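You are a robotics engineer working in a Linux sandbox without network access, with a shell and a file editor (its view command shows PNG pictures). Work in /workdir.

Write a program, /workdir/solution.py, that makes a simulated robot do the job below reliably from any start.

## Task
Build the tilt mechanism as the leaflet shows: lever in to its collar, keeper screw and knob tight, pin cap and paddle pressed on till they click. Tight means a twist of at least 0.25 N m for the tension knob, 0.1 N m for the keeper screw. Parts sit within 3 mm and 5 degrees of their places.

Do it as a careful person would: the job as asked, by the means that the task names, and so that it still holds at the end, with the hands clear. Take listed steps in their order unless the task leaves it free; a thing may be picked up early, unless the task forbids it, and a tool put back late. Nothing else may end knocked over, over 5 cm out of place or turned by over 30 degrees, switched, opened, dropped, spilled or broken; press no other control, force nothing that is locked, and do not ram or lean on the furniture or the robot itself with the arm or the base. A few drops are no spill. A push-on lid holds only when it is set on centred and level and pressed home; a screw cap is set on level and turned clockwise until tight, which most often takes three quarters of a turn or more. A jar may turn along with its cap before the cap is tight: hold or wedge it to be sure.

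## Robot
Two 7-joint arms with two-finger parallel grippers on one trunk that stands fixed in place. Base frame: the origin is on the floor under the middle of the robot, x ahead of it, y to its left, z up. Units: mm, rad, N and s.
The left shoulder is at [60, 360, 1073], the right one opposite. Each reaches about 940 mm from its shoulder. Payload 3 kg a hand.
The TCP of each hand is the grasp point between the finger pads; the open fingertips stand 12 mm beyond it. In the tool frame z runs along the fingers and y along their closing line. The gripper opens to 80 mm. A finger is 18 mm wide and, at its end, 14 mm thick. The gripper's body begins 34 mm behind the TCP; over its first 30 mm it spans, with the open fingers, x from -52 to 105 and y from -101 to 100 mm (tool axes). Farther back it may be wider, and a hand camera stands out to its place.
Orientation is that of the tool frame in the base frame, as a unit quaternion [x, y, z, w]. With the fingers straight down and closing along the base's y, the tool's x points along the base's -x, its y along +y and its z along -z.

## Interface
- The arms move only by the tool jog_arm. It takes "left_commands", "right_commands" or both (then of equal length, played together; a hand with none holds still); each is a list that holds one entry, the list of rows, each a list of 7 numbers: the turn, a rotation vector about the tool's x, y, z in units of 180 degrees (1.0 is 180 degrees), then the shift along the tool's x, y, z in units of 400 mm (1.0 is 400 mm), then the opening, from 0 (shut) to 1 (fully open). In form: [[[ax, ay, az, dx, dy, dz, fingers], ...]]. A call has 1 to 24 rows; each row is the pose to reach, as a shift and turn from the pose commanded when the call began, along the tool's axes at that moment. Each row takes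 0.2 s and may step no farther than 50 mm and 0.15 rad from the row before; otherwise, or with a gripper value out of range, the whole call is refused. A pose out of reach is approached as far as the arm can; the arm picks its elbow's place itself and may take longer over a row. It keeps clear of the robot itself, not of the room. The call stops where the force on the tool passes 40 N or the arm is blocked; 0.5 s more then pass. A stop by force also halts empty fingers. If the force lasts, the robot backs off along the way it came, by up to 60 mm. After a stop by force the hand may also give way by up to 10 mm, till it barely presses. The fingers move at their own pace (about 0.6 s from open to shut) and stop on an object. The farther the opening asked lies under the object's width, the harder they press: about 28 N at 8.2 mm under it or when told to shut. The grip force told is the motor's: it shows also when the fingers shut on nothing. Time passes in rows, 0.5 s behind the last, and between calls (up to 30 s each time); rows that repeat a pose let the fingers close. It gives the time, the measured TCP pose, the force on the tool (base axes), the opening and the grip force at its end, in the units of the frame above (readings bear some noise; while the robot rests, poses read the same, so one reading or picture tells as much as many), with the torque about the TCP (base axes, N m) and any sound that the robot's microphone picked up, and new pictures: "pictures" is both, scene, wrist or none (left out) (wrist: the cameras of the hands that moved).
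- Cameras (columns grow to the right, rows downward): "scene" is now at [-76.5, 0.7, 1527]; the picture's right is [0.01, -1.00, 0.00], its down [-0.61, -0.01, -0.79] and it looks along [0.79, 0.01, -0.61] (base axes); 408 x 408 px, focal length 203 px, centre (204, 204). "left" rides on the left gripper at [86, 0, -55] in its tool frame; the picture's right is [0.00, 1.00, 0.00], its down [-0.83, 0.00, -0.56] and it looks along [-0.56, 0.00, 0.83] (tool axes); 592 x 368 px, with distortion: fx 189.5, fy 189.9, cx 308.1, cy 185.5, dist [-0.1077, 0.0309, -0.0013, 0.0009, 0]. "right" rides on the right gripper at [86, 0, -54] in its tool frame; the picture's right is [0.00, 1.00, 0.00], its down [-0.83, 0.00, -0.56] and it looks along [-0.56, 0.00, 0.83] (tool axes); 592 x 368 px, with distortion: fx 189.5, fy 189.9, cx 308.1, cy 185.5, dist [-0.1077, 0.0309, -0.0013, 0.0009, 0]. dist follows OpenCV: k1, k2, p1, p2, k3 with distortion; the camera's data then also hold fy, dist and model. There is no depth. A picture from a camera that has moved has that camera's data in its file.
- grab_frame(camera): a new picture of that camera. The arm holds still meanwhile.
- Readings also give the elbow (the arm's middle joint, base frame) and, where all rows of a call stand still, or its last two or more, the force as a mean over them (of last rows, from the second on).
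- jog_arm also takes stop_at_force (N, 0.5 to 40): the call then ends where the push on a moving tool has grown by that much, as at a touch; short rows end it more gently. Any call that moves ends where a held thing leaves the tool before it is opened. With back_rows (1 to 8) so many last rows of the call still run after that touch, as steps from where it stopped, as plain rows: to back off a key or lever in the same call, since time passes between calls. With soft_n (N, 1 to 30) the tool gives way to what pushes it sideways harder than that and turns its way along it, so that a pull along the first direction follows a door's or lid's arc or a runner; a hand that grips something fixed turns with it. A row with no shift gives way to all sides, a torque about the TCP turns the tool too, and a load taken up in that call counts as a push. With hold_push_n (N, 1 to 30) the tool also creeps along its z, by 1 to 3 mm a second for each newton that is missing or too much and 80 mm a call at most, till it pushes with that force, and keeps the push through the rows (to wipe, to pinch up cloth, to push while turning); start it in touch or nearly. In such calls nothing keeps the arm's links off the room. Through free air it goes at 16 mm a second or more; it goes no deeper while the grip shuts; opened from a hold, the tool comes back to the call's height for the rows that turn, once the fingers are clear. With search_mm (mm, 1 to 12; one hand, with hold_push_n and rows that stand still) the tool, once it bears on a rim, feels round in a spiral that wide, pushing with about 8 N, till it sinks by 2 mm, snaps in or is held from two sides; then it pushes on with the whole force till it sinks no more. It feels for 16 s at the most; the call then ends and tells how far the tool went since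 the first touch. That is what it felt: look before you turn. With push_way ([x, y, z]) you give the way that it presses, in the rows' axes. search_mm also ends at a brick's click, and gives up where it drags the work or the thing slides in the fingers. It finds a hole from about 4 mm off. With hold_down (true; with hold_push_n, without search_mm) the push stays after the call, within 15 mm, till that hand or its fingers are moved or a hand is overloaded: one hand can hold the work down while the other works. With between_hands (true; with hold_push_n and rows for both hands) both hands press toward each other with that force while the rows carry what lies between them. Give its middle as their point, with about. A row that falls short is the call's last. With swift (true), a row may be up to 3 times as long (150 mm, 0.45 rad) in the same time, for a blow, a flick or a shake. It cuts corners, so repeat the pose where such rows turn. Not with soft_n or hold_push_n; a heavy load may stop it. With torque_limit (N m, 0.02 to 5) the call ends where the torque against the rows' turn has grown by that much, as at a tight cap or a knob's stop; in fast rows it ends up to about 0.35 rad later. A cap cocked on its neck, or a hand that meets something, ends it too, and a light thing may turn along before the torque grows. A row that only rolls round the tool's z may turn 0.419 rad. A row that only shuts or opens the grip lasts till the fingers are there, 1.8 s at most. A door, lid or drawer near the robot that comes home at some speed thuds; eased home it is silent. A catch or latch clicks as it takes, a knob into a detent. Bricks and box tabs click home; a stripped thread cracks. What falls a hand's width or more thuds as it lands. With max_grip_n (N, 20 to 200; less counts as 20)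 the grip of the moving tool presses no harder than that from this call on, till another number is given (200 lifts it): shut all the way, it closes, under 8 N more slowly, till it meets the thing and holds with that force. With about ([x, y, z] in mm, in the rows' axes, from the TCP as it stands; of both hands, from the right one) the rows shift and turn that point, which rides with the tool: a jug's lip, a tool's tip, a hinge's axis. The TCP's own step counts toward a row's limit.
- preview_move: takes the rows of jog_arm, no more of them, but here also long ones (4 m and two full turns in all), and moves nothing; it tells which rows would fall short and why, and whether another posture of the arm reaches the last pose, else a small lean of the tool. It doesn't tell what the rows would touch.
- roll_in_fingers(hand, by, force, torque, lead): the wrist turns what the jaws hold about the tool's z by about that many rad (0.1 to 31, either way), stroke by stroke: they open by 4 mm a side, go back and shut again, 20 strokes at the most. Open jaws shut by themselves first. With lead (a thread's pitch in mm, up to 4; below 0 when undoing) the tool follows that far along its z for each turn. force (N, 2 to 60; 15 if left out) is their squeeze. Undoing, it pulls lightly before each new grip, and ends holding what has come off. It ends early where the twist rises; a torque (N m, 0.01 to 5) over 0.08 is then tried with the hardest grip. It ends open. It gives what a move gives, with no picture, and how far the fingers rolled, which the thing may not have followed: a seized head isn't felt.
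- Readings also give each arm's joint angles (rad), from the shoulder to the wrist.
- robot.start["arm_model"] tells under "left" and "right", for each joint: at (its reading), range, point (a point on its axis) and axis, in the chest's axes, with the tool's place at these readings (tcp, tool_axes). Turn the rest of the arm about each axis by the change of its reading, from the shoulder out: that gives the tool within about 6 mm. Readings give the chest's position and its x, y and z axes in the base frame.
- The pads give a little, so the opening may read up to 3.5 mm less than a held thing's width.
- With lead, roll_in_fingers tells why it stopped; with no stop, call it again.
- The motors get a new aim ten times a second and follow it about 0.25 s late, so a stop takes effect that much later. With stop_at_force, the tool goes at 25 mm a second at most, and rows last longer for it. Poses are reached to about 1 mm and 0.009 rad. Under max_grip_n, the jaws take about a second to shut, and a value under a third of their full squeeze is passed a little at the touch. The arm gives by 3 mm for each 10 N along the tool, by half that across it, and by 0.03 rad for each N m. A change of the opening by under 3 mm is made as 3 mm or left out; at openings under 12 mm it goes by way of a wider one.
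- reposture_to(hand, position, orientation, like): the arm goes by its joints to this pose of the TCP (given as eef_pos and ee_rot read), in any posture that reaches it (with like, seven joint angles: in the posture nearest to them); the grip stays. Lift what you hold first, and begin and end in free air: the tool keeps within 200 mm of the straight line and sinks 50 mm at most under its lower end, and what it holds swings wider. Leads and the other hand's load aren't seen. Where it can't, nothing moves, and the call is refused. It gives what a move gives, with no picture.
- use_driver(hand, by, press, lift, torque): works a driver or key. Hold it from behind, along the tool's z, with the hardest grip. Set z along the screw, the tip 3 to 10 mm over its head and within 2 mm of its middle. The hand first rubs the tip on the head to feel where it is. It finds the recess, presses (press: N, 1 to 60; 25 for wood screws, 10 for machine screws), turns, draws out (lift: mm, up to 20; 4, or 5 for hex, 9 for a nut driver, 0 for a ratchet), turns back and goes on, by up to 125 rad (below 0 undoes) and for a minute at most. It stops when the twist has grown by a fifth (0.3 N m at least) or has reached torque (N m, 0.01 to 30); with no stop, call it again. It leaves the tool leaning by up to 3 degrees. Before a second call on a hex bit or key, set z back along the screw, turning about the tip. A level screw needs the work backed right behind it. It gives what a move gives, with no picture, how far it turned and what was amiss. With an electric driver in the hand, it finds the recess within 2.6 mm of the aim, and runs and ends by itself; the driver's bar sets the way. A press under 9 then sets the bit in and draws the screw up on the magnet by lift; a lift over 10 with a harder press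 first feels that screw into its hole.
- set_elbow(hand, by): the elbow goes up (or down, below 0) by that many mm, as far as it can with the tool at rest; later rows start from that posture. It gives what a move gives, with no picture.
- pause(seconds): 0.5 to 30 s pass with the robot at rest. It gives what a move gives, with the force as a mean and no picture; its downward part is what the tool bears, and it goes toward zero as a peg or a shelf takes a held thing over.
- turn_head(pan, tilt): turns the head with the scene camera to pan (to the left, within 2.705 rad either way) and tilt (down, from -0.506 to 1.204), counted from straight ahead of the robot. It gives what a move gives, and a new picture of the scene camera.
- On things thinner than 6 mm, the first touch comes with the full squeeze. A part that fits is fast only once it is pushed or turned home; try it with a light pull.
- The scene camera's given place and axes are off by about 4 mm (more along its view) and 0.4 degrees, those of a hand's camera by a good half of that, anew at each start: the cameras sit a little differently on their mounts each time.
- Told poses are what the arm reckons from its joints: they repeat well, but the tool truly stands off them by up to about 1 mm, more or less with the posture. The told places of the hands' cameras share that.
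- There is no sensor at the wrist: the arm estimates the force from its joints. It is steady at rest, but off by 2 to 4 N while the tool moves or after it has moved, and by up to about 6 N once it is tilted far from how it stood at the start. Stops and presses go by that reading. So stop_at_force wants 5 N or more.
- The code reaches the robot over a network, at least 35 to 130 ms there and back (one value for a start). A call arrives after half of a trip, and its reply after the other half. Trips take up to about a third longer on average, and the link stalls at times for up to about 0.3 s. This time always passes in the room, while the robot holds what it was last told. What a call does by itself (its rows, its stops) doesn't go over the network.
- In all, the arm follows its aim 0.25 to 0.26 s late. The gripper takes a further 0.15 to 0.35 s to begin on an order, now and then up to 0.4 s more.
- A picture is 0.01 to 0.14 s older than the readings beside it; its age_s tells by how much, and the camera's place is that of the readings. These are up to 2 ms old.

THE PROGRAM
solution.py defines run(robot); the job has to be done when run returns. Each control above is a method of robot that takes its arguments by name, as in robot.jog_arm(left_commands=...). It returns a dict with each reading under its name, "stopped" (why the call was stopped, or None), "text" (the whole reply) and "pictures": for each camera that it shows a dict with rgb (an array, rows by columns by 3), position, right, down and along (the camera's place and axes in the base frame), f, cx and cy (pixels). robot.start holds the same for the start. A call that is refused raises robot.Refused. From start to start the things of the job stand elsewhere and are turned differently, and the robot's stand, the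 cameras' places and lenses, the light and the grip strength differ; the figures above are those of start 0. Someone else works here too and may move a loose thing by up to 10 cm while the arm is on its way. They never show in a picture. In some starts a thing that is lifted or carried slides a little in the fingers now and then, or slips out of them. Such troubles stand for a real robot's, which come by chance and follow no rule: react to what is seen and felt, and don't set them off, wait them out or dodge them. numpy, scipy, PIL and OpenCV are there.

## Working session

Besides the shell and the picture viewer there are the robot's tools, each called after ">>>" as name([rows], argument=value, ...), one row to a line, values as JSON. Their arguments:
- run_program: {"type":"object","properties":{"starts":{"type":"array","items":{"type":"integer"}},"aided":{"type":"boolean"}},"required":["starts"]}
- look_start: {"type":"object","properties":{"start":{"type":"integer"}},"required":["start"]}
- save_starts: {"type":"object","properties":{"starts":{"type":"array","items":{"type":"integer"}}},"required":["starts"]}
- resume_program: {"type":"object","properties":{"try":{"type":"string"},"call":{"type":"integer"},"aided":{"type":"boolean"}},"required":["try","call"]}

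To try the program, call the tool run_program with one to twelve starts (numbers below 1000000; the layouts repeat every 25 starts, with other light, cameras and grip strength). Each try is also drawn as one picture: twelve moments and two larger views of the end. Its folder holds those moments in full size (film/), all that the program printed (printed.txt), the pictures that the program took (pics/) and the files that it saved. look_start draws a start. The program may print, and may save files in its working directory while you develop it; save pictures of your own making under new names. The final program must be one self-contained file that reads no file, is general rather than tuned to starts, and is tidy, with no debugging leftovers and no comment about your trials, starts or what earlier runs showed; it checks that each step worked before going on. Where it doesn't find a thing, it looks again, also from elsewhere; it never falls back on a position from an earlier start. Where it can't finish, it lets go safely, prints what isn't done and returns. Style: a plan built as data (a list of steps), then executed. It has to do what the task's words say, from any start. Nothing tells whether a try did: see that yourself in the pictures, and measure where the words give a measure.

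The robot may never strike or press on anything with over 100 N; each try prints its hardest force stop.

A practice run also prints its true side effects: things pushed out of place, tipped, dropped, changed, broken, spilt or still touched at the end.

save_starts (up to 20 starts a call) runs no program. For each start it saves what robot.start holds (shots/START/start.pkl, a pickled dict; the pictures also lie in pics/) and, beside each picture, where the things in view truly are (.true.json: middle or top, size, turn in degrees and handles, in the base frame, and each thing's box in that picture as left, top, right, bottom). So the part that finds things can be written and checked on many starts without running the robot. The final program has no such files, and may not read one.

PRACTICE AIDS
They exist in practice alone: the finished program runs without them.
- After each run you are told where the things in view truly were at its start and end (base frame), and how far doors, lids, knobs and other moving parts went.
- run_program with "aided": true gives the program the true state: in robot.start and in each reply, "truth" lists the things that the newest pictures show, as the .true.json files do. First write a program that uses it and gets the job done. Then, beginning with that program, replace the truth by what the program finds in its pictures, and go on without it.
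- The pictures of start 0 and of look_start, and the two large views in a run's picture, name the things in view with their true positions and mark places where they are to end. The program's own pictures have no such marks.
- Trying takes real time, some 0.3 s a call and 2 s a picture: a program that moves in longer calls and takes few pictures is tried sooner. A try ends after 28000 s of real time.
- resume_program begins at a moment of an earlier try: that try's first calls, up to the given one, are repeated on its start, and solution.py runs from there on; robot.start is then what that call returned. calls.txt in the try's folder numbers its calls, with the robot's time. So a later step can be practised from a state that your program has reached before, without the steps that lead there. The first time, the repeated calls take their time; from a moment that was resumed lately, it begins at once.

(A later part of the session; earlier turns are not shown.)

```bash
cd /workdir; cat src/c_camera.py src/d_hand.py src/e_bench.py
```

```text
# ---------------------------------------------------------------- pictures and edge fitting

class Shot:
    """One picture of a hand's camera, with where it was taken from."""

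    def __init__(self, picture, hand):
        self.rgb = np.asarray(picture["rgb"], np.float32)
        self.smooth = cv2.GaussianBlur(self.rgb, (0, 0), 0.6)
        self.focal = np.array([picture["f"], picture["fy"]])
        self.centre = np.array([picture["cx"], picture["cy"]])
        self.dist = np.array(picture["dist"], float)
        self.told = shift(picture["position"])
        axes = np.column_stack([picture["right"], picture["down"], picture["along"]])
        self.told[:3, :3] = Rotation.from_matrix(axes).as_matrix()
        self.hand, self.tool, self.opening = hand, hand.pose, hand.opening
        self.blockers = [(hand.shape(), hand.pose)]

    @property
    def camera(self):
        return self.told @ twist(self.hand.mount)

    def carried(self, move):
        """The same picture as if everything in it had been moved."""
        other = copy.copy(self)
        other.told, other.tool = move @ self.told, move @ self.tool
        other.blockers = [(shape, move @ pose) for shape, pose in self.blockers]
        return other

    def _distort(self, x, y):
        k1, k2, p1, p2, k3 = self.dist
        r2 = np.minimum(x * x + y * y, 5)
        k = 1 + r2 * (k1 + r2 * (k2 + r2 * k3))
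        return np.stack([x * k + 2 * p1 * x * y + p2 * (r2 + 2 * x * x), y * k + p1 * (r2 + 2 * y * y) + 2 * p2 * x * y], -1)

    def project(self, points):
        c = apply(inv(self.camera), points)
        depth = np.maximum(c[..., 2], 1e-3)
        return self._distort(c[..., 0] / depth, c[..., 1] / depth) * self.focal + self.centre

    def rays(self, pixels):
        goal = (np.asarray(pixels, float) - self.centre) / self.focal
        xy = goal.copy()
        for _ in range(12):
            xy += goal - self._distort(xy[..., 0], xy[..., 1])
        return unit(np.concatenate([xy, np.ones_like(xy[..., :1])], -1) @ self.camera[:3, :3].T)

    def sees(self, points, blockers=()):
        """Which points lie inside the picture and behind none of the blockers."""
        u, v = self.project(points).T
        seen = (u > 4) & (v > 4) & (u < self.rgb.shape[1] - 5) & (v < self.rgb.shape[0] - 5)
        eye = self.camera[:3, 3]
        for shape, pose in [*self.blockers, *blockers]:
            if seen.any():
                back = inv(pose)
                solids = shape if shape is not self.blockers[0][0] else shape.front
                seen[seen] = ~solids.hides(apply(back, points[seen]), apply(back, eye), 1.2)
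        return seen

    def sample(self, image, pixels, method=cv2.INTER_LINEAR):
        grid = np.asarray(pixels, np.float32).reshape(-1, 2)
        rows = -(-len(grid) // 4096)
        padded = np.resize(grid, (rows, min(len(grid), 4096), 2))
        values = cv2.remap(image, padded[..., 0], padded[..., 1], method, borderMode=cv2.BORDER_REPLICATE)
        return values.reshape(-1, *image.shape[2:])[:len(grid)].reshape(*np.shape(pixels)[:-1], *image.shape[2:])

    def outline(self, shape, pose, blockers=(), everything=False):
        """The model's visible edge points, their pixels and the edges' normals in the picture."""
        points, tangents = shape.edges(apply(inv(pose), self.camera[:3, 3]))
        points, tangents = apply(pose, points), tangents @ pose[:3, :3].T
        if not everything:
            seen = self.sees(points, blockers)
            points, tangents = points[seen], tangents[seen]
        pixels = self.project(points)
        along = unit(self.project(points + 0.1 * tangents) - pixels)
        return points, pixels, along[:, ::-1] * (-1, 1)

    def match(self, shape, pose, reach, blockers=(), everything=False):
        """Looks across each model edge for the picture's edge.

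        Returns the points, the pixels that each moves across its edge per mm, the edge's offset and its weight.
        """
        points, pixels, normals = self.outline(shape, pose, blockers, everything)
        if not len(points):
            return points, points, np.zeros(0), np.zeros(0)
        steps = np.arange(-reach - 1, reach + 1.01, 0.5)
        across = pixels[:, None] + normals[:, None] * steps[:, None]
        along = (normals[:, ::-1] * (1, -1))[:, None]
        profile = sum(self.sample(self.smooth, across + k * along, cv2.INTER_CUBIC) for k in (-1, 0, 1)) / 3
        slope, steps = norm(profile[:, 2:] - profile[:, :-2]), steps[1:-1]
        middle = slope[:, 1:-1]
        peaks = (middle > slope[:, :-2]) & (middle >= slope[:, 2:])
        merit = peaks * np.sqrt(middle) * np.exp(-0.85 * (steps[1:-1] / reach) ** 2)
        i, j = np.arange(len(points)), merit.argmax(1) + 1
        a, b, c = slope[i, j - 1], slope[i, j], slope[i, j + 1]
        offsets = steps[j] + np.clip(0.25 * (a - c) / np.minimum(a - 2 * b + c, -1e-6), -0.5, 0.5)
        gains = np.stack([((self.project(points + 0.1 * axis) - pixels) * normals).sum(1) * 10 for axis in np.eye(3)], 1)
        return points, gains, offsets, np.clip((b - 5) / 20, 0, 1) * peaks.any(1)


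def leverage(points, gains, axes):
    """Pixels per mm of shift and per degree of turn about the axes of a pose."""
    turning = np.cross(points - axes[:3, 3], gains) * np.pi / 180
    return np.hstack([gains @ axes[:3, :3], turning @ axes[:3, :3]])


def robust_step(jacobian, offsets, weights, slack, so_far, reach):
    """A least-squares step that disregards outliers and is drawn back by the slack; also its covariance."""
    prior, step = 1 / np.maximum(np.asarray(slack, float), 1e-4) ** 2, np.zeros(len(slack))
    for width in (0.6, 0.4, 0.3, 0.25, 0.25):
        w = weights / (1 + ((offsets - jacobian @ step) / (max(reach, 1.6) * width)) ** 2) ** 2
        spread = np.linalg.inv(jacobian.T @ (jacobian * w[:, None]) + np.diag(prior))
        step = spread @ (jacobian.T @ (w * offsets) - prior * so_far)
    return step, spread


@dataclass
class Fit:
    pose: np.ndarray
    support: float  # the share of the visible edge that the pictures confirm
    count: int
    spread: np.ndarray


def fit(shape, pose, shots, slack, reaches=(4, 3, 2, 1.5), blockers=(), axes=None):
    """Moves a model onto its edges in the shots. slack: how far it may shift along and turn about the axes."""
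    axes = shift(apply(pose, shape.corners.mean(0))) if axes is None else axes
    delta, now = np.zeros(6), pose
    for reach in reaches:
        points, gains, offsets, weights = map(np.concatenate, zip(*(s.match(shape, now, reach, blockers) for s in shots)))
        jacobian = leverage(points, gains, axes @ shift(delta[:3]))
        step, spread = robust_step(jacobian, offsets, weights, slack, delta, reach)
        delta = delta + step
        now = axes @ twist(delta) @ inv(axes) @ pose
    support = (weights * np.exp(-((offsets - jacobian @ step) / 0.7) ** 2)).sum() / max(len(weights), 1)
    return Fit(now, support, len(weights), np.sqrt(np.diag(spread)))


def find_pads(hand, shots):
    """A first value of how the camera sits on its mount, from where the dark pads show."""
    grid = np.arange(-5, 5.1, 0.5)
    trials = np.array([(x, y, z) for z in np.arange(-4.5, 4.6, 1.5) for x in grid for y in grid])
    merit = np.zeros(len(trials))
    hand.mount = np.zeros(6)
    for shot in shots:
        points, pixels, normals = shot.outline(pad_marks(shot.opening), shot.tool, everything=True)
        middles = np.outer(np.sign(apply(inv(shot.tool), points)[:, 1]), (0, shot.opening / 2 + 4, 0)) + Z
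        normals = normals * np.sign(((pixels - shot.project(apply(shot.tool, middles))) * normals).sum(1))[:, None]
        moved = shot.project(points - (trials @ shot.camera[:3, :3].T)[:, None])
        tone = cv2.GaussianBlur(np.log(shot.rgb.mean(2) + 15), (0, 0), 1)
        merit += np.tanh(2 * (shot.sample(tone, moved + normals) - shot.sample(tone, moved - normals))).mean(1)
    hand.mount[:3] = trials[merit.argmax()]


def calibrate(hand, shots, plate=None):
    """Refines the camera's mount from the pads and, if given, from the plate, whose refined pose is returned."""
    slack, delta = np.array([2, 2, 2, 0.25, 0.25, 0.25, 5, 5, 5, 0.05, 0.05, 2]), np.zeros(6)
    for reach in (2.5, 2, 1.5, 1.5):
        blocks = []
        for shot in shots:
            points, gains, offsets, weights = shot.match(pad_marks(shot.opening), shot.tool, reach, everything=True)
            blocks.append((np.c_[-leverage(points, gains, shot.camera), 0 * gains, 0 * gains], offsets, weights * 8 / len(shots)))
            if plate is not None:
                now = plate @ twist(delta)
                points, gains, offsets, weights = shot.match(SHAPES["plate"], now, reach)
                blocks.append((np.c_[-leverage(points, gains, shot.camera), leverage(points, gains, now)], offsets, weights * 0.3))
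        step, _ = robust_step(*map(np.concatenate, zip(*blocks)), slack, np.r_[hand.mount, delta], reach)
        hand.mount, delta = hand.mount + step[:6], delta + step[6:]
    return None if plate is None else plate @ twist(delta)


# ---------------------------------------------------------------- arms

class Arm:
    """The kinematics of one arm, for many postures at once."""

    def __init__(self, model, chest):
        self.at, self.limits = np.array(model["at"]), np.array(model["range"])
        self.limits[3, 0] = max(self.limits[3, 0], 0.5)
        self.axes, self.points = unit(model["axis"]) @ chest[:3, :3].T, apply(chest, model["point"])
        self.tool = shift(model["tcp"])
        self.tool[:3, :3] = Rotation.from_matrix(np.array(model["tool_axes"]).T).as_matrix()
        self.tool = chest @ self.tool
        self.shoulder = self.points[0]
        self.cross = np.array([np.cross(np.eye(3), axis) for axis in self.axes])

    def forward(self, joints):
        """The tool's poses, and the joints' axes and points."""
        n = len(joints)
        rotation, origin = np.tile(np.eye(3), (n, 1, 1)), np.zeros((n, 3))
        axes, points = np.zeros((n, 7, 3)), np.zeros((n, 7, 3))
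        for j, k in enumerate(self.cross):
            t = (joints[:, j] - self.at[j])[:, None, None]
            axes[:, j], points[:, j] = rotation @ self.axes[j], rotation @ self.points[j] + origin
            rotation = rotation @ (np.eye(3) + np.sin(t) * k + (1 - np.cos(t)) * (k @ k))
            origin = points[:, j] - rotation @ self.points[j]
        poses = np.tile(np.eye(4), (n, 1, 1))
        poses[:, :3, :3], poses[:, :3, 3] = rotation, origin
        return poses @ self.tool, axes, points

    def solve(self, goals, seeds, rounds=30):
        """Joint angles for the goals, found from the seeds, and whether each goal is reached."""
        joints = np.array(np.broadcast_to(seeds, (len(goals), 7)), float)
        low, high = self.limits[:, 0] + 0.04, self.limits[:, 1] - 0.04
        for _ in range(rounds):
            poses, axes, points = self.forward(joints)
            error = np.c_[(goals[:, :3, 3] - poses[:, :3, 3]) / 300,
                          np.radians(rotvec(goals[:, :3, :3] @ poses[:, :3, :3].transpose(0, 2, 1)))]
            if norm(error).max() < 1e-3:
                break
            jacobian = np.concatenate([np.cross(axes, poses[:, None, :3, 3] - points) / 300, axes], 2).transpose(0, 2, 1)
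            ease = np.tile([1, 1, 0.35, 1, 1, 1, 1], (len(goals), 1))
            for _ in range(2):
                eased = (jacobian * ease[:, None]).transpose(0, 2, 1)
                step = (eased @ np.linalg.solve(jacobian @ eased + 1e-3 * np.eye(6), error[..., None]))[..., 0]
                ease = ease * ~(((joints <= low) & (step < 0)) | ((joints >= high) & (step > 0)))
            step *= np.minimum(1, 0.4 / np.maximum(np.abs(step).max(1), 1e-9))[:, None]
            joints = np.clip(joints + step, low, high)
        return joints, norm(error) < 4e-3

    def links(self, joints):
        """Points along the forearm and the wrist of each posture; the arm is about 60 mm thick around them."""
        points = self.forward(joints)[2]
        return np.stack([points[:, 3] + share * (points[:, 4] - points[:, 3]) for share in np.linspace(0.2, 1, 7)], 1)

    def awkward(self, joints):
        room = np.minimum(joints - self.limits[:, 0], self.limits[:, 1] - joints)
        cost = (np.maximum(1 - room / 0.45, 0) ** 2).sum(1) * 4 + np.maximum(np.abs(joints[:, 2]) - 0.3, 0) * 2
        return cost + 0.1 * np.abs(joints[:, 6]) + 0.2 * np.abs(joints[:, 4])

    def strain(self, goals):
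        """For each goal how awkward its easiest posture is (infinite if there is none), and that posture."""
        goals = np.array(goals)
        seeds = [(0.2, 0.4, 0.1, 1.6, 0, 1.1, roll) for roll in (0.4, -2.2)]
        joints, reached = self.solve(np.concatenate([goals] * len(seeds)), np.repeat(seeds, len(goals), 0))
        cost = np.where(reached, self.awkward(joints), np.inf).reshape(len(seeds), -1)
        return cost.min(0), joints.reshape(len(seeds), -1, 7)[cost.argmin(0), np.arange(len(goals))]


class Hand:
    """One arm's gripper and camera, and the plain motions."""

    shapes = {}

    def __init__(self, robot, name):
        self.robot, self.name, self.side = robot, name, 1 if name == "left" else -1
        chest = shift(robot.start["chest position"])
        chest[:3, :3] = np.array(robot.start["chest axes"]).T
        self.arm = Arm(robot.start["arm_model"][name], chest)
        self.mount = np.zeros(6)
        self.other = self.held = self.hold = None  # held: a part's name; hold: its pose in the tool's frame
        self.read(robot.start)
        self.aim, self.asked = self.pose, min(self.opening, 80)
        self.lens = inv(self.pose) @ Shot(robot.start["pictures"][name], self).told

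    def read(self, reply):
        self.pose = shift(reply[self.name + "_eef_pos"])
        self.pose[:3, :3] = Rotation.from_quat(reply[self.name + "_ee_rot"]).as_matrix()
        self.opening, self.joints = reply[self.name + "_opening"], np.array(reply[self.name + "_joint angles"])
        self.force, self.moment = np.array(reply[self.name + "_force"]), np.array(reply[self.name + "_moment"])

    def call(self, control, **arguments):
        reply = getattr(self.robot, control)(**arguments)
        self.read(reply)
        self.other.read(reply)
        return reply

    def shape(self, opening=None):
        key = int(round(self.opening if opening is None else opening))
        if key not in self.shapes:
            self.shapes[key] = gripper_shape(key)
            self.shapes[key].front = copy.copy(self.shapes[key])
            self.shapes[key].front.solids = self.shapes[key].solids[:5]
        return self.shapes[key]

    def look(self):
        return Shot(self.robot.grab_frame(camera=self.name)["pictures"][self.name], self)

    def rows(self, poses, openings=None, partner=None, **options):
        """Runs through the poses, one a row, till they are done or a call is stopped. partner: the other hand's."""
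        jobs = [(self, poses, openings or [self.asked] * len(poses))]
        jobs += [(self.other, partner, [self.other.asked] * len(poses))] if partner else []
        for first in range(0, len(poses), 24):
            commands, last = {}, min(first + 24, len(poses)) - 1
            for hand, goals, widths in jobs:
                steps = [inv(hand.aim) @ goal for goal in goals[first:last + 1]]
                rows = [[*(rotvec(step) / 180), *(step[:3, 3] / 400), np.clip(width / 80, 0, 1)]
                        for step, width in zip(steps, widths[first:])]
                commands[hand.name + "_commands"] = [np.array(rows).tolist()]
            reply = self.call("jog_arm", **commands, **options)
            ended = reply["stopped"] or self.miss(poses[last]) > 5 or {"soft_n", "hold_push_n"} & set(options)
            for hand, goals, widths in jobs:
                hand.aim, hand.asked = hand.pose if ended else goals[last], widths[last]
            if ended:
                break
        return reply

    def route(self, goals, step=40, degrees=7.5, start=None):
        """Rows along straight lines through the goals."""
        poses, last = [], self.aim if start is None else start
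        for goal in goals:
            n = max(norm(goal[:3, 3] - last[:3, 3]) / step, norm(rotvec(inv(last) @ goal)) / degrees, 1)
            poses += [blend(last, goal, share) for share in np.linspace(0, 1, int(np.ceil(n)) + 1)[1:]]
            last = goal
        return poses

    def sweep(self, start, goal):
        """Rows along a straight line, with the wrist rolling the way that its joints allow."""
        leaning = swing(start[:3, 2], goal[:3, 2])
        lean, roll = rotvec(leaning), heading(inv(leaning @ start) @ goal)
        rolls = np.array([roll, roll - 360 * np.sign(roll)])

        def between(roll, share):
            pose = turn(lean, norm(lean) * share) @ start @ turn(Z, roll * share)
            pose[:3, 3] = start[:3, 3] + share * (goal[:3, 3] - start[:3, 3])
            return pose

        joints, cost = self.joints, np.abs(rolls) / 360
        for share in np.linspace(0, 1, 9):
            joints, reached = self.arm.solve(np.array([between(r, share) for r in rolls]), joints, 12)
            cost += 10 * ~reached + self.arm.awkward(joints) * (1 if share == 1 else 0.3)
        roll = rolls[cost.argmin()]
        n = int(max(norm(goal[:3, 3] - start[:3, 3]) / 40, (norm(lean) + abs(roll)) / 8)) + 1
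        return [between(roll, share) for share in np.linspace(0, 1, n + 1)[1:]]

    def line(self, *goals, step=40, rest=0, **options):
        return self.rows(self.route(goals, step) + [goals[-1]] * rest, **options)

    def miss(self, goal):
        """How far the tool is from the goal; a degree counts as 1 mm."""
        return max(norm(goal[:3, 3] - self.pose[:3, 3]), norm(rotvec(inv(self.pose) @ goal)))

    def settle(self, goal, within=0.3):
        for _ in range(4):
            if self.miss(goal) < within:
                break
            self.aim = self.pose
            if self.line(goal, step=15, rest=1)["stopped"]:
                break

    def fingers(self, opening, **options):
        return self.rows([self.aim] * 3, [opening] * 3, **options)


# ---------------------------------------------------------------- the bench: where things are, and the ways between them

class Bench:
    """What is known of the table, and motions that keep clear of it."""

    def __init__(self, robot):
        self.hands = self.left, self.right = Hand(robot, "left"), Hand(robot, "right")
        self.left.other, self.right.other = self.right, self.left
        self.poses = {}  # the board and the loose things
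        self.mounted = {}  # the parts on the plate, in its frame

    def pose(self, name):
        for hand in self.hands:
            if hand.held == name:
                return hand.pose @ hand.hold
        return self.poses["plate"] @ self.mounted[name] if name in self.mounted else self.poses[name]

    def things(self, *but):
        names = [*self.poses, *self.mounted, *(hand.held for hand in self.hands if hand.held)]
        return [(SHAPES[name], self.pose(name)) for name in names if name not in but]

    def floor(self, points, margin=0):
        """The height of the board or the table under the points."""
        x, y = np.abs(apply(inv(self.poses["board"]), points)).T[:2]
        return np.where((x < 175 + margin) & (y < 450 + margin), BOARD, TABLE)

    def cloud(self, hand, *but):
        """Points on everything that the hand must not meet."""
        other = hand.other
        things = self.things(hand.held, *but) + [(other.shape(), other.pose)]
        arm = other.arm.links(other.joints[None])[0][:, None] + 60 * unit(np.indices((3, 3, 3)).reshape(3, -1).T - 1)
        return np.vstack([apply(pose, shape.cloud) for shape, pose in things] + [arm.reshape(-1, 3)])

    def gap(self, shape, pose, cloud, floor=True):
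        """The room between a shape and the cloud, up to 40 mm."""
        near = apply(inv(pose), cloud)
        near = near[((near > shape.corners.min(0) - 40) & (near < shape.corners.max(0) + 40)).all(1)]
        corners = apply(pose, shape.corners)
        above = (corners[:, 2] - self.floor(corners, 3)).min() if floor else 40
        return min(shape.distance(near).min() if len(near) else 40, above, 40)

    def room(self, hand, tool, cloud):
        """The room around a hand and its load."""
        gap = self.gap(hand.shape(), tool, cloud)
        return min(gap, self.gap(SHAPES[hand.held], tool @ hand.hold, cloud)) if hand.held else gap

    def rate(self, hand, ways, opening, cloud, costs, tight=1.0):
        """The index and the cost of the best of several ways, each a list of poses of the tool."""
        ends = [way[0] for way in ways] + [way[-1] for way in ways]
        strain, joints = hand.arm.strain(ends)
        costs = np.array(costs, float) + strain.reshape(2, -1).max(0)
        links = hand.arm.links(joints[:len(ways)])
        shape, best, least = hand.shape(opening), None, np.inf
        for i in np.argsort(costs):
            if costs[i] - 0.3 >= least:
                break
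            over = links[i][links[i][:, 0] > 460]
            if (over[:, 2] < BOARD + 75).any() or norm(cloud[::3, None] - links[i][-3:]).min() < 75:
                continue
            gaps = []
            for tool in ways[i]:
                corners = apply(tool, shape.corners)
                gaps.append(self.gap(shape, tool, cloud, False) if (corners[:, 2] > self.floor(corners, 3) + 0.3).all() else -9)
                if gaps[-1] < tight:
                    break
            cost = costs[i] + 4 / max(min(gaps), 0.5) - 0.01 * np.mean(gaps) if min(gaps) >= tight else np.inf
            if cost < least:
                best, least = i, cost
        return best, least

    def follow(self, hand, poses, cloud):
        """Runs through rows: quickly in the open, and slowly and by feel where they near something."""
        gaps = [self.room(hand, pose, cloud) for pose in [hand.aim, *poses]]
        close = [min(a, b) < 20 for a, b in zip(gaps, gaps[1:])]
        first = 0
        while first < len(poses):
            last = next((i for i in range(first, len(poses)) if close[i] != close[first]), len(poses))
            reply = hand.rows(poses[first:last], **({"stop_at_force": 12} if close[first] else {}))
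            if reply["stopped"] or hand.miss(poses[last - 1]) > 5:
                raise Trouble(f"the {hand.name} hand did not get through: {reply['stopped'] or 'out of reach'}")
            first = last

    def travel(self, hand, goal):
        """Goes to the goal, rising on the way as far as is needed to pass over things."""
        cloud, start = self.cloud(hand), hand.aim
        ends = [(pose[:3, 3], self.room(hand, pose, cloud) - 1.5) for pose in (start, goal)]
        wanted = lambda pose: min(20, *(room + 0.1 * norm(pose[:3, 3] - end) for end, room in ends))
        raised = lambda pose, z: shift(0, 0, max(z - pose[2, 3], 0)) @ pose
        best, most = None, -np.inf
        for z in min(start[2, 3], goal[2, 3]) + np.arange(0, 330, 22):
            a, b = raised(start, z), raised(goal, z)
            poses = hand.route([a], 20) + hand.sweep(a, b) + hand.route([goal], 20, start=b)
            spare = min(self.room(hand, pose, cloud) - wanted(pose) for pose in poses)
            if spare > most + 1:
                best, most = poses, spare
            if spare >= -1:
                break
        if most < -10:
            raise Trouble(f"the {hand.name} hand has no free way")
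        self.follow(hand, best, cloud)

    def park(self, hand):
        self.travel(hand, shift(470, 420 * hand.side, 1040) @ DOWN)
```

```bash
cd /workdir; cat dev/lab.py dev/off.py dev/offshot.py dev/exp9.py dev/exp11.py dev/exp12.py dev/build.sh dev/mont.py
```

```text
import pickle, os, re, time
np.set_printoptions(precision=1,suppress=True,linewidth=170)
NAMES={'mechanism plate':'plate','rubber stop':'stop','rocker housing':'housing','pivot pin':'pin','tension spring':'spring','spring sleeve':'sleeve','spring washer':'washer','height lever':'lever','lever keeper':'keeper','short gas lift':'gas lift','pin cap':'cap','tension knob':'knob','height paddle':'paddle','cross screwdriver':'screwdriver','keeper screw':'screw'}
def setup(robot):
    if 'arm_model' not in robot.start or 'left' not in robot.start.get('pictures',{}) or 'right' not in robot.start.get('pictures',{}):
        st=int(re.search(r'start(\d+)',os.getcwd()).group(1))
        s0=pickle.load(open(f'/workdir/shots/{st}/start.pkl','rb'))
        class R: start=s0
        L,Rr=Hand(R,'left'),Hand(R,'right')
        for h in (L,Rr): h.robot=robot; h.read(robot.start); h.aim=h.pose; h.asked=h.opening if robot.start[h.name+'_grasp_force']<5 else 0
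    else: L,Rr=Hand(robot,'left'),Hand(robot,'right')
    L.other,Rr.other=Rr,L
    return L,Rr
def truth(robot,cam='scene'):
    r=robot.grab_frame(camera=cam); t=r['truth']
    t=t['things'] if isinstance(t,dict) else t
    return {NAMES.get(x['name'],x['name']):x for x in t}
def tp(t,*names):
    for n in names:
        if n in t: print('  T',n,{k:v for k,v in t[n].items() if k not in('name','box','size')})
def flat(x): return shift(*x['centre'][:2],x['foot_top_z'][0])@turn(Z,x['yaw']+90)
def up(x): return shift(*x['centre'][:2],x['foot_top_z'][0])
def rep(tag,h,r):
    t=r['text']; extra=' | '.join(l for l in t.split('\n') if not re.match(r'(clock|left_|right_|chest|head|left joints|right joints|truth|stops so far)',l))
    extra=extra.replace("the commanded pose now lies on the row's line, as far along as the tool got","").replace("the force on the tool changed by as much as was asked","touch")
    print(tag,'pos',h.pose[:3,3],'F',h.force,'M',(h.moment*100).round(0),'open',h.opening,r[h.name+'_grasp_force'],'|',extra[:420])
def go(h,goal,z=930):
    a=shift(0,0,max(z-h.pose[2,3],0))@h.pose; b=shift(0,0,max(z-goal[2,3],0))@goal
    r=h.rows(h.route([a])+h.sweep(a,b)+h.route([goal],start=b))
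    if h.miss(goal)>3: rep('MISS %.1f'%h.miss(goal),h,r); print(h.joints)
    return r
def grab(h,tool,width,back=40,z=930,**o):
    h.asked=min(width+16,80)
    go(h,tool@shift(0,0,-back),z); r=h.line(tool,step=15,stop_at_force=10); 
    if r['stopped']: rep('grab stopped',h,r)
    h.settle(tool,0.6); r=h.fingers(0,**o); rep('grip',h,r)
def START(): return int(re.search(r'start(\d+)',os.getcwd()).group(1))
def mounts(L,R,save=False):
    f=f'/workdir/tmp/mount{START()}.pkl'
    if save: pickle.dump((L.mount,R.mount),open(f,'wb'))
    else: L.mount,R.mount=pickle.load(open(f,'rb'))
def view(h,target,az,el,dist):
    tool=turn(Z,az)@turn(Y,el-56)@DOWN; cam=tool@h.lens
    return shift(np.array(target)-cam[:3,2]*dist-cam[:3,3])@tool
def show(tag,f,ref=None):
    p=f.pose if ref is None else inv(ref)@f.pose
    print('  fit',tag,p[:3,3].round(2).tolist(),rotvec(p).round(2).tolist(),'sup %.2f n %d'%(f.support,f.count))
def seeplate(shots,P,on=(),extra=(),slack=(3,3,3,0,0,1.5)):
    f=fit(SHAPES['plate'],P,shots,slack,axes=P,blockers=[(SHAPES[n],P@SEATS[n]) for n in on]+list(extra)); show('plate',f)
    return f.pose
def park(h): go(h,shift(480,420*h.side,1050)@DOWN)
def tpose(n,x):
    c=np.array(x['centre'])
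    if n=='keeper': return flat(x)@turn(Z,180)
    if n in('plate','housing'): return flat(x)
    if x['tilt']<5 and n!='screwdriver': return up(x)
    L=SHAPES[n].corners[:,2].max()
    z={'pin':Y,'lever':-Y,'gas lift':-Y,'paddle':-Y,'screwdriver':Y}.get(n)
    if z is None:
        a=np.radians(x['tilt']); z=np.array([0,np.sin(a),np.cos(a)]) if n!='screw' else Y
    return frame(z,c-z*L/2)
def bench(robot,on=(),b=100):
    B=Bench.__new__(Bench); B.hands=B.left,B.right=setup(robot); mounts(*B.hands)
    t=truth(robot)
    import glob,json
    for f in glob.glob('/workdir/shots/%d/pics/*.true.json'%(START() if 'start' in os.getcwd() else 19)):
        for x in json.load(open(f))['things']: t.setdefault(NAMES.get(x['name'],x['name']),x)
    B.mounted={n:SEATS[n] for n in on}
    B.poses={n:tpose(n,x) for n,x in t.items() if n in SHAPES and n not in on}
    B.poses['board']=B.poses['surroundings']=shift(760,b,749)
    print('missing',[n for n in SHAPES if n not in B.poses and n not in on])
    return B
def clamp(z,pitch,out=0): return shift(out,0,z)@turn(Y,pitch)@DOWN
SP=[turn(Z,a) for a in range(0,360,15)]
def pick(B,h,n,G,width,spins=SP,squeeze=0,slack=(3,3,0.3,0,0,0),**o):
    op=min(width+14,80)
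    tools=[B.pose(n)@s@G for s in spins]
    i,c=B.rate(h,[[shift(0,0,d)@t for d in (0,20,50)] for t in tools],op,B.cloud(h),np.zeros(len(tools))); print('pick',n,i,c)
    h.asked=op; B.travel(h,shift(0,0,50)@tools[i]); s=h.look()
    f=fit(SHAPES[n],B.pose(n),[s],slack,blockers=B.things(n)); show(n,f,shift(B.pose(n)[:3,3])); B.poses[n]=f.pose
    tool=f.pose@spins[i]@G
    r=h.line(tool,stop_at_force=8)
    if r['stopped']: rep('pick stopped',h,r)
    r=h.fingers(squeeze,**o); rep('grip',h,r)
    h.held,h.hold=n,inv(h.pose)@B.poses.pop(n)@spins[i]
    h.line(shift(0,0,25)@h.aim,step=12)
def aim(B,h,n,lead,spins=SP,op=None,slack=(1,.3,.5,.2,.4,.2),lo=0):
    P=B.poses['plate']; seats=[P@SEATS[n]@s for s in spins]
    i,c=B.rate(h,[[s@shift(0,0,d)@inv(h.hold) for d in (lo,(lo+lead)/2,lead)] for s in seats],op or h.opening+6,B.cloud(h),np.zeros(len(seats)),-1); print('place',n,i,c)
    B.travel(h,seats[i]@shift(0,0,lead)@inv(h.hold)); s=h.look()
    f=fit(SHAPES[n],B.pose(n),[s],slack,axes=h.pose,blockers=B.things(n)); show('held '+n,f,B.pose(n)); h.hold=inv(h.pose)@f.pose
    f=fit(SHAPES['plate'],P,[s],(2,2,1,0,0,1),axes=P,blockers=B.things('plate')); show('plate',f)
    B.poses['plate']=shift(0,0,749-f.pose[2,3])@f.pose
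    seat=B.poses['plate']@SEATS[n]@spins[i]
    return lambda d,x=0,y=0: seat@shift(x,y,d)@inv(h.hold)
def depth(h,at): 
    return (inv(at(0)@h.hold)@h.pose@h.hold)[:3,3]
def drop(B,h,op,back=40):
    n=h.held; B.mounted[n]=inv(B.poses['plate'])@B.pose(n); h.held=None
    h.fingers(op); h.line(h.aim@shift(0,0,-back),stop_at_force=10)
def ttp(robot,B,cam,*names):
    t=truth(robot,cam); tp(t,'plate'); P=flat(t['plate']) if 'plate' in t else B.poses['plate']
    for n in names:
        if n in t: print('  T',n,'in plate',apply(inv(P),t[n]['centre']),'tilt',t[n]['tilt'],'yaw',t[n]['yaw'],t[n]['foot_top_z'],{k:v for k,v in t[n].items() if k not in('name','box','size','centre','tilt','yaw','foot_top_z')})
I4=[np.eye(4)]
def seat(B,h,at,tag,lo=-3,f=6):
    r=h.line(at(lo),step=5,stop_at_force=f); rep('%s %s'%(tag,depth(h,at)),h,r); return r

_call=Hand.call
def logged(self,control,**a):
    r=_call(self,control,**a)
    if 'runs' in os.getcwd():
        with open('log.txt','a') as f: f.write('%.1f %s %s %s | %s\n'%(r['clock'],self.name,control,{k:v for k,v in a.items() if 'commands' not in k},' | '.join(l for l in r['text'].split('\n') if not re.match(r'(clock|left_|right_|chest|head|truth)',l))))
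    return r
Hand.call=logged
def heard(r): return [l for l in r['text'].split('\n') if 'heard' in l]
def poke(B,h,F):
    G=[s@turn(Y,p)@DOWN@shift(9.2*np.sign(p),0,-12.4) for p in (-55,-40,40,55) for s in SP]
    i,c=B.rate(h,[[F@shift(0,0,d)@g for d in (4,10,20)] for g in G],0,B.cloud(h),np.zeros(len(G)),0); print('poke',i,c)
    h.asked=0; B.travel(h,F@shift(0,0,20)@G[i]); r=h.line(F@shift(0,0,-4)@G[i],step=5,stop_at_force=5); rep('touch %s'%apply(inv(F)@h.pose@inv(G[i]),(0,0,0)),h,r)
def press(L,R,d,levels=(8,13,18,23,28,32,36)):
    for target in levels:
        goals=[shift(k*d*np.clip((t+k*h.force@d)/2.4,0,6))@h.aim for h,k,t in ((R,1,target),(L,-1,target-2))]
        r=R.rows([blend(R.aim,goals[0],.5),goals[0]],partner=[blend(L.aim,goals[1],.5),goals[1]])
        print('press',target,R.force@d,L.force@d,R.pose[:3,3],L.pose[:3,3],r['stopped'],heard(r))
        if heard(r) or r['stopped']: break
    R.rows([R.pose],partner=[L.pose]); return heard(r)
"""offline bench: exec(open('dev/off.py').read())"""
import glob,json
exec(''.join(open(f).read() for f in sorted(glob.glob('/workdir/src/*.py')))+open('/workdir/dev/lab.py').read())
def offtruth(st):
    t={}
    for f in glob.glob(f'/workdir/shots/{st}/pics/*.true.json'):
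        for x in json.load(open(f))['things']: t[NAMES.get(x['name'],x['name'])]=x
    return t
def offbench(st,on=(),plate=None):
    class Rb: start=pickle.load(open(f'/workdir/shots/{st}/start.pkl','rb'))
    B=Bench(Rb); t=offtruth(st)
    B.poses={n:tpose(n,x) for n,x in t.items() if n in SHAPES and n not in on}; B.mounted={n:SEATS[n] for n in on}
    b=t['pin']['centre'][1]-321
    B.poses['board']=B.poses['surroundings']=shift(760,b,749)
    if plate is not None: B.poses['plate']=plate
    for h in B.hands: sethand(h,shift(470,420*h.side,1040)@DOWN)
    return B
def sethand(h,p):
    h.pose=h.aim=p; h.joints=h.arm.strain([p])[1][0]
def why(B,h,tool,op):
    c,q=h.arm.strain([tool]); print('strain',c,q.round(2).tolist(),'links',h.arm.links(q)[0][-1])
    sh=h.shape(op)
    for n in [*B.poses,*B.mounted]:
        if n==h.held: continue
        g=B.gap(sh,tool,apply(B.pose(n),SHAPES[n].cloud),False)
        if g<15: print('   ',n,round(g,1))
    print('    other',B.gap(sh,tool,apply(h.other.pose,h.other.shape().cloud),False),'floor',(apply(tool,sh.corners)[:,2]-B.floor(apply(tool,sh.corners),3)).min())
class Mock:
    """ideal kinematic robot for dry runs"""
    class Refused(Exception): pass
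    def __init__(s,st):
        s.start=pickle.load(open(f'/workdir/shots/{st}/start.pkl','rb')); s.h={n:Hand(s,n) for n in('left','right')}; s.t=0; s.n=0; s.width=None
    def reply(s,stopped=None):
        r={'stopped':stopped,'text':'','clock':s.t,'pictures':{},'truth':[]}; s.n+=1
        for n,h in s.h.items():
            r.update({n+'_eef_pos':h.pose[:3,3],n+'_ee_rot':Rotation.from_matrix(h.pose[:3,:3]).as_quat(),n+'_opening':h.opening,n+'_joint angles':h.joints,n+'_force':[0,0,0],n+'_moment':[0,0,0],n+'_grasp_force':0})
        return r
    def jog_arm(s,left_commands=None,right_commands=None,**o):
        for n,c in (('left',left_commands),('right',right_commands)):
            if not c: continue
            h=s.h[n]; base=last=h.pose; assert len(c[0])<=24
            for row in c[0]:
                row=np.array(row); p=base@twist(np.r_[row[3:6]*400,row[:3]*180]); d=inv(last)@p; rv=rotvec(d)
                assert norm(d[:3,3])<=50.01 and (norm(rv)<=8.6 or (norm(rv[:2])<1e-3 and norm(rv)<=24)),(d,rv)
                s.t+=max(.2,norm(d[:3,3])/25) if 'stop_at_force' in o else .2
                q,ok=h.arm.solve(p[None],h.joints); h.joints=q[0]; last=p; h.pose=p if ok[0] else h.arm.forward(q)[0][0]
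            h.opening=row[6]*80 if row[6]>0 else (s.width() if s.width else 10)
        s.t+=.6; return s.reply()
    def grab_frame(s,camera):
        r=s.reply(); p=dict(s.start['pictures'][camera])
        if camera!='scene':
            c=s.h[camera].pose@s.h[camera].lens; p.update(position=c[:3,3],right=c[:3,0],down=c[:3,1],along=c[:3,2])
        r['pictures']={camera:p}; return r
    def __getattr__(s,k):
        if k in('use_driver','pause','roll_in_fingers'): return lambda **a: s.reply('the twist' if k!='pause' else None)
        raise AttributeError(k)
def dry(file,st,plate=None,hands=None):
    g=globals(); exec(open(file).read(),g); M=Mock(st); t=offtruth(st)
    t.setdefault('screw',{'centre':[798,-340,753],'tilt':76,'yaw':-9,'foot_top_z':[749,759]})
    if plate: t['plate'].update(centre=[*plate[:2],790],yaw=plate[2]-90)
    for n,h in M.h.items(): sethand(h,shift(470,420*h.side,1040)@DOWN if not hands or n not in hands else hands[n])
    def setup(robot):
        L,R=Hand(M,'left'),Hand(M,'right'); L.other,R.other=R,L
        for h in (L,R): h.read(M.reply()); h.aim=h.pose
        return L,R
    g.update(setup=setup,truth=lambda *a:t,mounts=lambda *a:None,fit=lambda sh,p,*a,**k:Fit(p,1,1,np.zeros(6)),show=lambda *a:None,tp=lambda *a:None,ttp=lambda *a:None,rep=lambda *a:None)
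    run(M); print('dry ok',M.t,M.n)
"""load saved pictures as Shots: exec after off.py"""
from PIL import Image, ImageDraw
class FakeHand:
    shapes={}
    shape=Hand.shape
def loadshot(path,mount=None,opening=80):
    path=path.replace('.png','').replace('.json','')
    d=json.load(open(path+'.json')); d['rgb']=np.array(Image.open(path+'.png').convert('RGB'))
    h=FakeHand(); h.mount=np.zeros(6) if mount is None else mount; h.opening=opening
    c=shift(d['position']); c[:3,:3]=Rotation.from_matrix(np.column_stack([d['right'],d['down'],d['along']])).as_matrix()
    lens=shift(86,0,-54.5); lens[:3,:3]=Rotation.from_matrix(np.array([[0,1,0],[-.829,0,-.559],[-.559,0,.829]]).T).as_matrix()
    h.pose=c@inv(lens)
    return Shot(d,h)
def overlay(s,items,centre=None,half=30,sc=8,gamma=.6,blockers=(),rot=True):
    if centre is None: x0=y0=0; H,W=s.rgb.shape[:2]
    else:
        c=s.project(np.array([centre],float))[0]; x0,y0=int(c[0])-half,int(c[1])-half; H=W=2*half
    M=np.array([[sc,0,-(x0-.5)*sc-.5],[0,sc,-(y0-.5)*sc-.5]],float)
    im=cv2.warpAffine((255*(s.rgb/255)**gamma).astype(np.uint8),M,(int(W*sc),int(H*sc)),flags=cv2.INTER_CUBIC)
    for k,(sh,p) in enumerate(items):
        _,px,_=s.outline(sh,p,blockers)
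        for q in px@M[:,:2].T+M[:,2]: cv2.circle(im,(int(round(q[0])),int(round(q[1]))),1 if sc>3 else 0,[(0,255,0),(255,0,255),(0,255,255),(255,255,0)][k%4],-1)
    return im[::-1,::-1].copy() if rot else im
def save(ims,cols,out):
    h=max(i.shape[0] for i in ims);w=max(i.shape[1] for i in ims)
    M=np.zeros((h*(-(-len(ims)//cols)),w*cols,3),np.uint8)
    for k,i in enumerate(ims): M[k//cols*h:k//cols*h+i.shape[0],k%cols*w:k%cols*w+i.shape[1]]=i
    Image.fromarray(M).save(out)

def run(robot):
    B=bench(robot,['stop','housing','pin','cap','spring','sleeve','washer','knob','lever']); L,R=B.hands
    pick(B,R,'keeper',shift(-13.5,0,38)@turn(Z,-90)@turn(Y,-10)@DOWN,25,I4,slack=(2,2,.3,0,0,3))
    at=aim(B,R,'keeper',28,I4,slack=(1,.3,.5,.2,.4,.2))
    r=R.line(at(26,0,1.5),at(9,0,1.5),at(6,0,0),step=5,stop_at_force=6); rep('k %s'%depth(R,at),R,r)
    seat(B,R,at,'keeper',-3,6); ttp(robot,B,'right','keeper'); drop(B,R,34); R.look(); ttp(robot,B,'right','keeper','lever')
    B.mounted['keeper']=SEATS['keeper']
    P=B.poses['plate']; S=[]
    for az,el,d in ((-10,56,125),):
        try: B.travel(R,view(R,apply(P,(-76,-45,62)),az,el,d)); S.append(R.look())
        except Trouble as e: print(e)
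    f=fit(SHAPES['plate'],P,S,(2,2,1,0,0,1),axes=P,blockers=B.things('plate')); show('plate',f); B.poses['plate']=P=shift(0,0,749-f.pose[2,3])@f.pose
    g=fit(SHAPES['keeper'],f.pose@SEATS['keeper'],S,(2,2,1,1,1,2),blockers=B.things('keeper')); show('keeper',g,f.pose)
    hole=apply(inv(f.pose)@g.pose,(15.9,0,20.5)); print('hole',hole)
    B.poses['screw']=frame((-.77,-.57,.26),(804.5,-336,751.4))
    G=shift(0,0,13.4)@turn(Y,75)@DOWN@shift(5.5,0,-8.3)
    pick(B,R,'screw',G,10,[turn(Z,a) for a in (0,180)],slack=(1,1,.2,1,1,5))
    at=aim(B,R,'screw',17,slack=(1,.3,.5,.2,3,.5),lo=8); ttp(robot,B,'right','screw'); seat(B,R,at,'screw',3,5); ttp(robot,B,'right','screw','keeper')
    drop(B,R,16,30); R.look(); ttp(robot,B,'right','screw','keeper')
    P=B.poses['plate']
    T=lambda w,a=0,off=0: P@shift(*SCREW_HOLE,w+12.4)@turn(Z,a)@shift(-off,0,0)@DOWN
    R.asked=16; B.travel(R,T(85,15)); s=R.look()
    f=fit(SHAPES['plate'],P,[s],(2,2,1,0,0,1),axes=P,blockers=B.things('plate')); show('plate',f); B.poses['plate']=P=shift(0,0,749-f.pose[2,3])@f.pose
    g=fit(SHAPES['screw'],f.pose@SEATS['screw']@shift(0,0,7.5),[s],(1,1,1,2,2,0),blockers=B.things('screw')); show('screw',g,f.pose)
    r=R.line(T(63,15),stop_at_force=6); rep('down',R,r)
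    ttp(robot,B,'right','screw')
    for k in range(2):
        r=R.call('roll_in_fingers',hand='right',by=0.3,force=30,torque=0.2,lead=0.8); rep('roll %.1f %.1f'%(r['clock'],heading(inv(T(63))@R.pose)),R,r); ttp(robot,B,'right','screw')
        R.aim=R.pose; R.asked=16; R.line(T(63,15))

def run(robot):
    B=bench(robot,['stop','housing','pin','cap','spring','sleeve','washer','knob','lever','keeper','screw']); L,R=B.hands
    P=shift(690.69,150.76,749)@turn(Z,-10.03); B.poses['plate']=P; B.mounted['screw']=shift(-75.3,-45,53.7)
    R.line(R.aim@shift(0,0,-50))
    n='screwdriver'; D=SHAPES[n]; B.poses[n]=frame((0,1,.04),(836,-251.4,757.5))
    S7=[turn(Z,a) for a in np.arange(0,360,7.5)]
    pick(B,R,n,clamp(147,-90,-6),28,S7,slack=(2,2,1,1,0,2))
    home=shift(0,0,-25)@R.aim; home_hold=R.hold
    d=unit((0,1,1)); T=shift(570,-20,1010); T[:3,:3]=np.column_stack([-d,np.cross((0,.7071068,-.7071068),-d),(0,.7071068,-.7071068)])
    B.travel(R,T); s=R.look(); f=fit(D,B.pose(n),[s],(1,.3,1,.3,2,.3),axes=R.pose); show('held',f,B.pose(n)); R.hold=inv(R.pose)@f.pose
    S2=[np.eye(4),turn(Z,180)]; tools=[B.pose(n)@s@clamp(177,0) for s in S2]
    i,c=B.rate(L,[[t@shift(0,0,-k) for k in (0,25,50)] for t in tools],50,B.cloud(L),np.zeros(len(tools))); print('take',i,c)
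    L.asked=50; B.travel(L,tools[i]@shift(0,0,-60)); s2=L.look(); s2.blockers.append((R.shape(),R.pose))
    f=fit(D,B.pose(n),[s2,s],(1.5,1.5,1.5,1,1,1)); show('from left',f,B.pose(n))
    r=L.line(f.pose@S2[i]@clamp(177,0),stop_at_force=8); r=L.fingers(0); rep('take',L,r); rep('  R',R,r)
    L.held,L.hold,R.held=n,inv(S2[i]@clamp(177,0)),None
    give=inv(L.pose)@R.pose; Lgive=L.aim
    R.fingers(50); R.line(R.aim@shift(0,0,-50)); R.line(R.aim@shift(40,0,-60)); s=L.look(); s2=R.look(); s2.blockers.append((L.shape(),L.pose))
    for sh in ([s],[s2],[s,s2]):
        f=fit(D,B.pose(n),sh,(1,.3,1.5,1,2,.1),axes=L.pose); show('in left',f,B.pose(n))
    L.hold=inv(L.pose)@f.pose
    R.line(shift(0,-100,0)@R.aim)
    head=lambda: B.pose('screw')@shift(0,0,15.6)
    tools=[head()@s@shift(0,0,6)@inv(L.hold) for s in SP]
    i,c=B.rate(L,[[shift(0,0,k)@t for k in (0,25)] for t in tools],33,B.cloud(L),np.zeros(len(tools))); print('drive',i,c)
    B.travel(L,shift(0,0,25)@tools[i]); L.line(tools[i],stop_at_force=6); s=L.look()
    for sh in ([s],):
        f=fit(D,B.pose(n),sh,(1,.3,1.5,1,2,.1),axes=L.pose,blockers=B.things(n)); show('in left',f,B.pose(n))
        g=fit(SHAPES['plate'],P,sh,(2,2,1,0,0,1),axes=P,blockers=B.things('plate')); show('plate',g)
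    L.hold=inv(L.pose)@f.pose; B.poses['plate']=g.pose
    L.line(head()@SP[i]@shift(0,0,5)@inv(L.hold),stop_at_force=6); print('joints',L.joints)
    for k in range(3):
        r=L.call('use_driver',hand='left',by=60,press=10,lift=4,torque=0.3); rep('drive %.0f'%r['clock'],L,r); print(r['stopped'],{k:v for k,v in r.items() if not k.startswith(('left','right','text','truth','chest','pict'))}); ttp(robot,B,'right','screw','keeper',n); L.look(); L.aim=L.pose
        if r['stopped']: break
    L.line(shift(0,0,40)@L.pose,stop_at_force=10)
    B.travel(L,Lgive); s=L.look(); f=fit(D,B.pose(n),[s],(1,.3,1.5,1,2,.1),axes=L.pose); show('in left',f,B.pose(n))
    t=L.pose@give; B.travel(R,t@shift(0,0,-50)); s2=R.look(); s2.blockers.append((L.shape(),L.pose)); f=fit(D,B.pose(n),[s2],(1,.3,1.5,1,2,.1),axes=L.pose); show('from right',f,B.pose(n))
    R.line(t,stop_at_force=8); r=R.fingers(0); rep('back',R,r); R.held,R.hold,L.held=n,home_hold,None
    L.fingers(50); L.line(L.aim@shift(0,0,-60)); B.park(L)
    B.travel(R,shift(0,0,25)@home); r=R.line(shift(0,0,-3)@home,step=5,stop_at_force=5); rep('put %s'%(R.pose-home)[:3,3],R,r)
    B.poses[n]=B.pose(n); R.held=None; R.fingers(44); R.line(shift(0,0,40)@R.aim); tp(truth(robot,'right'),n)
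    B.mounted['screw']=SEATS['screw']; P=B.poses['plate']; S=[]
    for az,el,d in ((20,50,170),(80,45,200)):
        B.travel(R,view(R,apply(P,(-46,-120,50)),az,el,d)); S.append(R.look())
    for sh in (S[:1],S[1:],S):
        g=fit(SHAPES['plate'],P,sh,(2,2,1,0,0,1),axes=P,blockers=B.things('plate')); show('plate',g)
        f=fit(SHAPES['lever'],g.pose@SEATS['lever'],sh,(.3,.5,.3,1.5,0,1.5),(6,4,3,2,1.5),axes=g.pose@shift(-46,-20,52),blockers=B.things('lever')); show('lever',f,g.pose); print('end',apply(inv(g.pose)@f.pose,(0,0,220)))
    B.poses['plate']=P=g.pose; B.mounted['lever']=inv(P)@f.pose; SEATS['paddle']=B.mounted['lever']@shift(0,0,200)
    Q=B.poses['paddle']; pick(B,R,'paddle',clamp(12,90,8.5),11,[turn(Z,a+b) for a in (0,180) for b in (-7,-5,-3,0,3,5,7)],slack=(2,2,.3,0,0,3)); R.hold=R.hold@turn(Z,-heading(inv(Q)@R.pose@R.hold))
    at=aim(B,R,'paddle',30,[turn(Z,a) for a in (0,180)],slack=(1,.3,1,.2,2,.5))
    r=R.line(at(-10),step=5,stop_at_force=6); rep('paddle %s'%depth(R,at),R,r); R.look(); ttp(robot,B,'right','paddle','lever')
    poke(B,L,P@frame(Y,(-46,33,36)))
    ok=press(L,R,P[:3,1]); print(depth(R,at)); drop(B,R,26); R.look(); ttp(robot,B,'right','paddle','lever')
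    L.line(shift(25*P[:3,1])@L.aim); B.park(L)
    n='gas lift'; S7=[turn(Z,a) for a in np.arange(0,360,7.5)]
    pick(B,R,n,clamp(128,90,0),49,S7,slack=(2,2,.3,0,0,1))
    at=aim(B,R,n,36,SP); rep('weight',R,R.call('pause',seconds=1)); ttp(robot,B,'right',n)
    r=R.line(at(-10),step=5,stop_at_force=12); rep('lift %s'%depth(R,at),R,r); drop(B,R,66,60); R.look(); ttp(robot,B,'right',n); B.park(R); ttp(robot,B,'scene',n,'paddle','lever')

def run(robot):
    B=Bench(robot); L,R=B.hands; out=[]
    def snap(h):
        r=robot.grab_frame(camera=h.name); out.append(dict(hand=h.name,pic=r['pictures'][h.name],pose=h.pose,opening=h.opening,truth=r.get('truth')))
    for h,places in ((L,((630,170),(740,200),(750,440),(630,460))),(R,((630,-70),(740,-100),(750,-340),(630,-360)))):
        for k,(x,y) in enumerate(places):
            r=h.line(shift(x,y,925)@turn(Y,0 if x<700 else 12)@DOWN); snap(h); print(h.name,round(h.miss(h.aim),1),r['stopped'])
        r=h.fingers(0); print('grip',r[h.name+'_grasp_force'])
    pickle.dump(out,open('survey.pkl','wb'))
#!/bin/sh
# build.sh [extra files]: concatenates src/*.py and the extras into solution.py
cd /workdir; cat src/*.py "$@" > solution.py; python3 -m py_compile solution.py
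import sys,glob
from PIL import Image,ImageDraw
# usage: mont.py out cols scale crop(l,t,r,b or -) files...
out,cols,sc,crop=sys.argv[1],int(sys.argv[2]),float(sys.argv[3]),sys.argv[4]
ims=[]
for f in sys.argv[5:]:
    im=Image.open(f).convert('RGB')
    if crop!='-': im=im.crop(tuple(map(int,crop.split(','))))
    if 'left' in f.split('/')[-1] or 'right' in f.split('/')[-1]: im=im.rotate(180)
    im=im.resize((int(im.width*sc),int(im.height*sc)),Image.BICUBIC)
    ImageDraw.Draw(im).text((3,3),f.split('/')[-1][:-4],fill=(255,255,0))
    ims.append(im)
w=max(i.width for i in ims);h=max(i.height for i in ims)
M=Image.new('RGB',(w*cols,h*((len(ims)+cols-1)//cols)))
for k,i in enumerate(ims): M.paste(i,(k%cols*w,k//cols*h))
M.save(out)
```

```bash
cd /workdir
ls runs/026_start0 runs/026_start0/pics; python3 dev/mont.py tmp/m.png 3 1 - runs/026_start6/pics/*.png
```

```text
runs/026_start0:
calls.txt
film
film.png
log.txt
pics
printed.txt
solution.py
survey.pkl

runs/026_start0/pics:
000_left.json
000_left.png
000_right.json
000_right.png
000_scene.json
000_scene.png
002_left.json
002_left.png
004_left.json
004_left.png
007_left.json
007_left.png
009_left.json
009_left.png
013_right.json
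013_right.png
015_right.json
015_right.png
017_right.json
017_right.png
020_right.json
020_right.png
```

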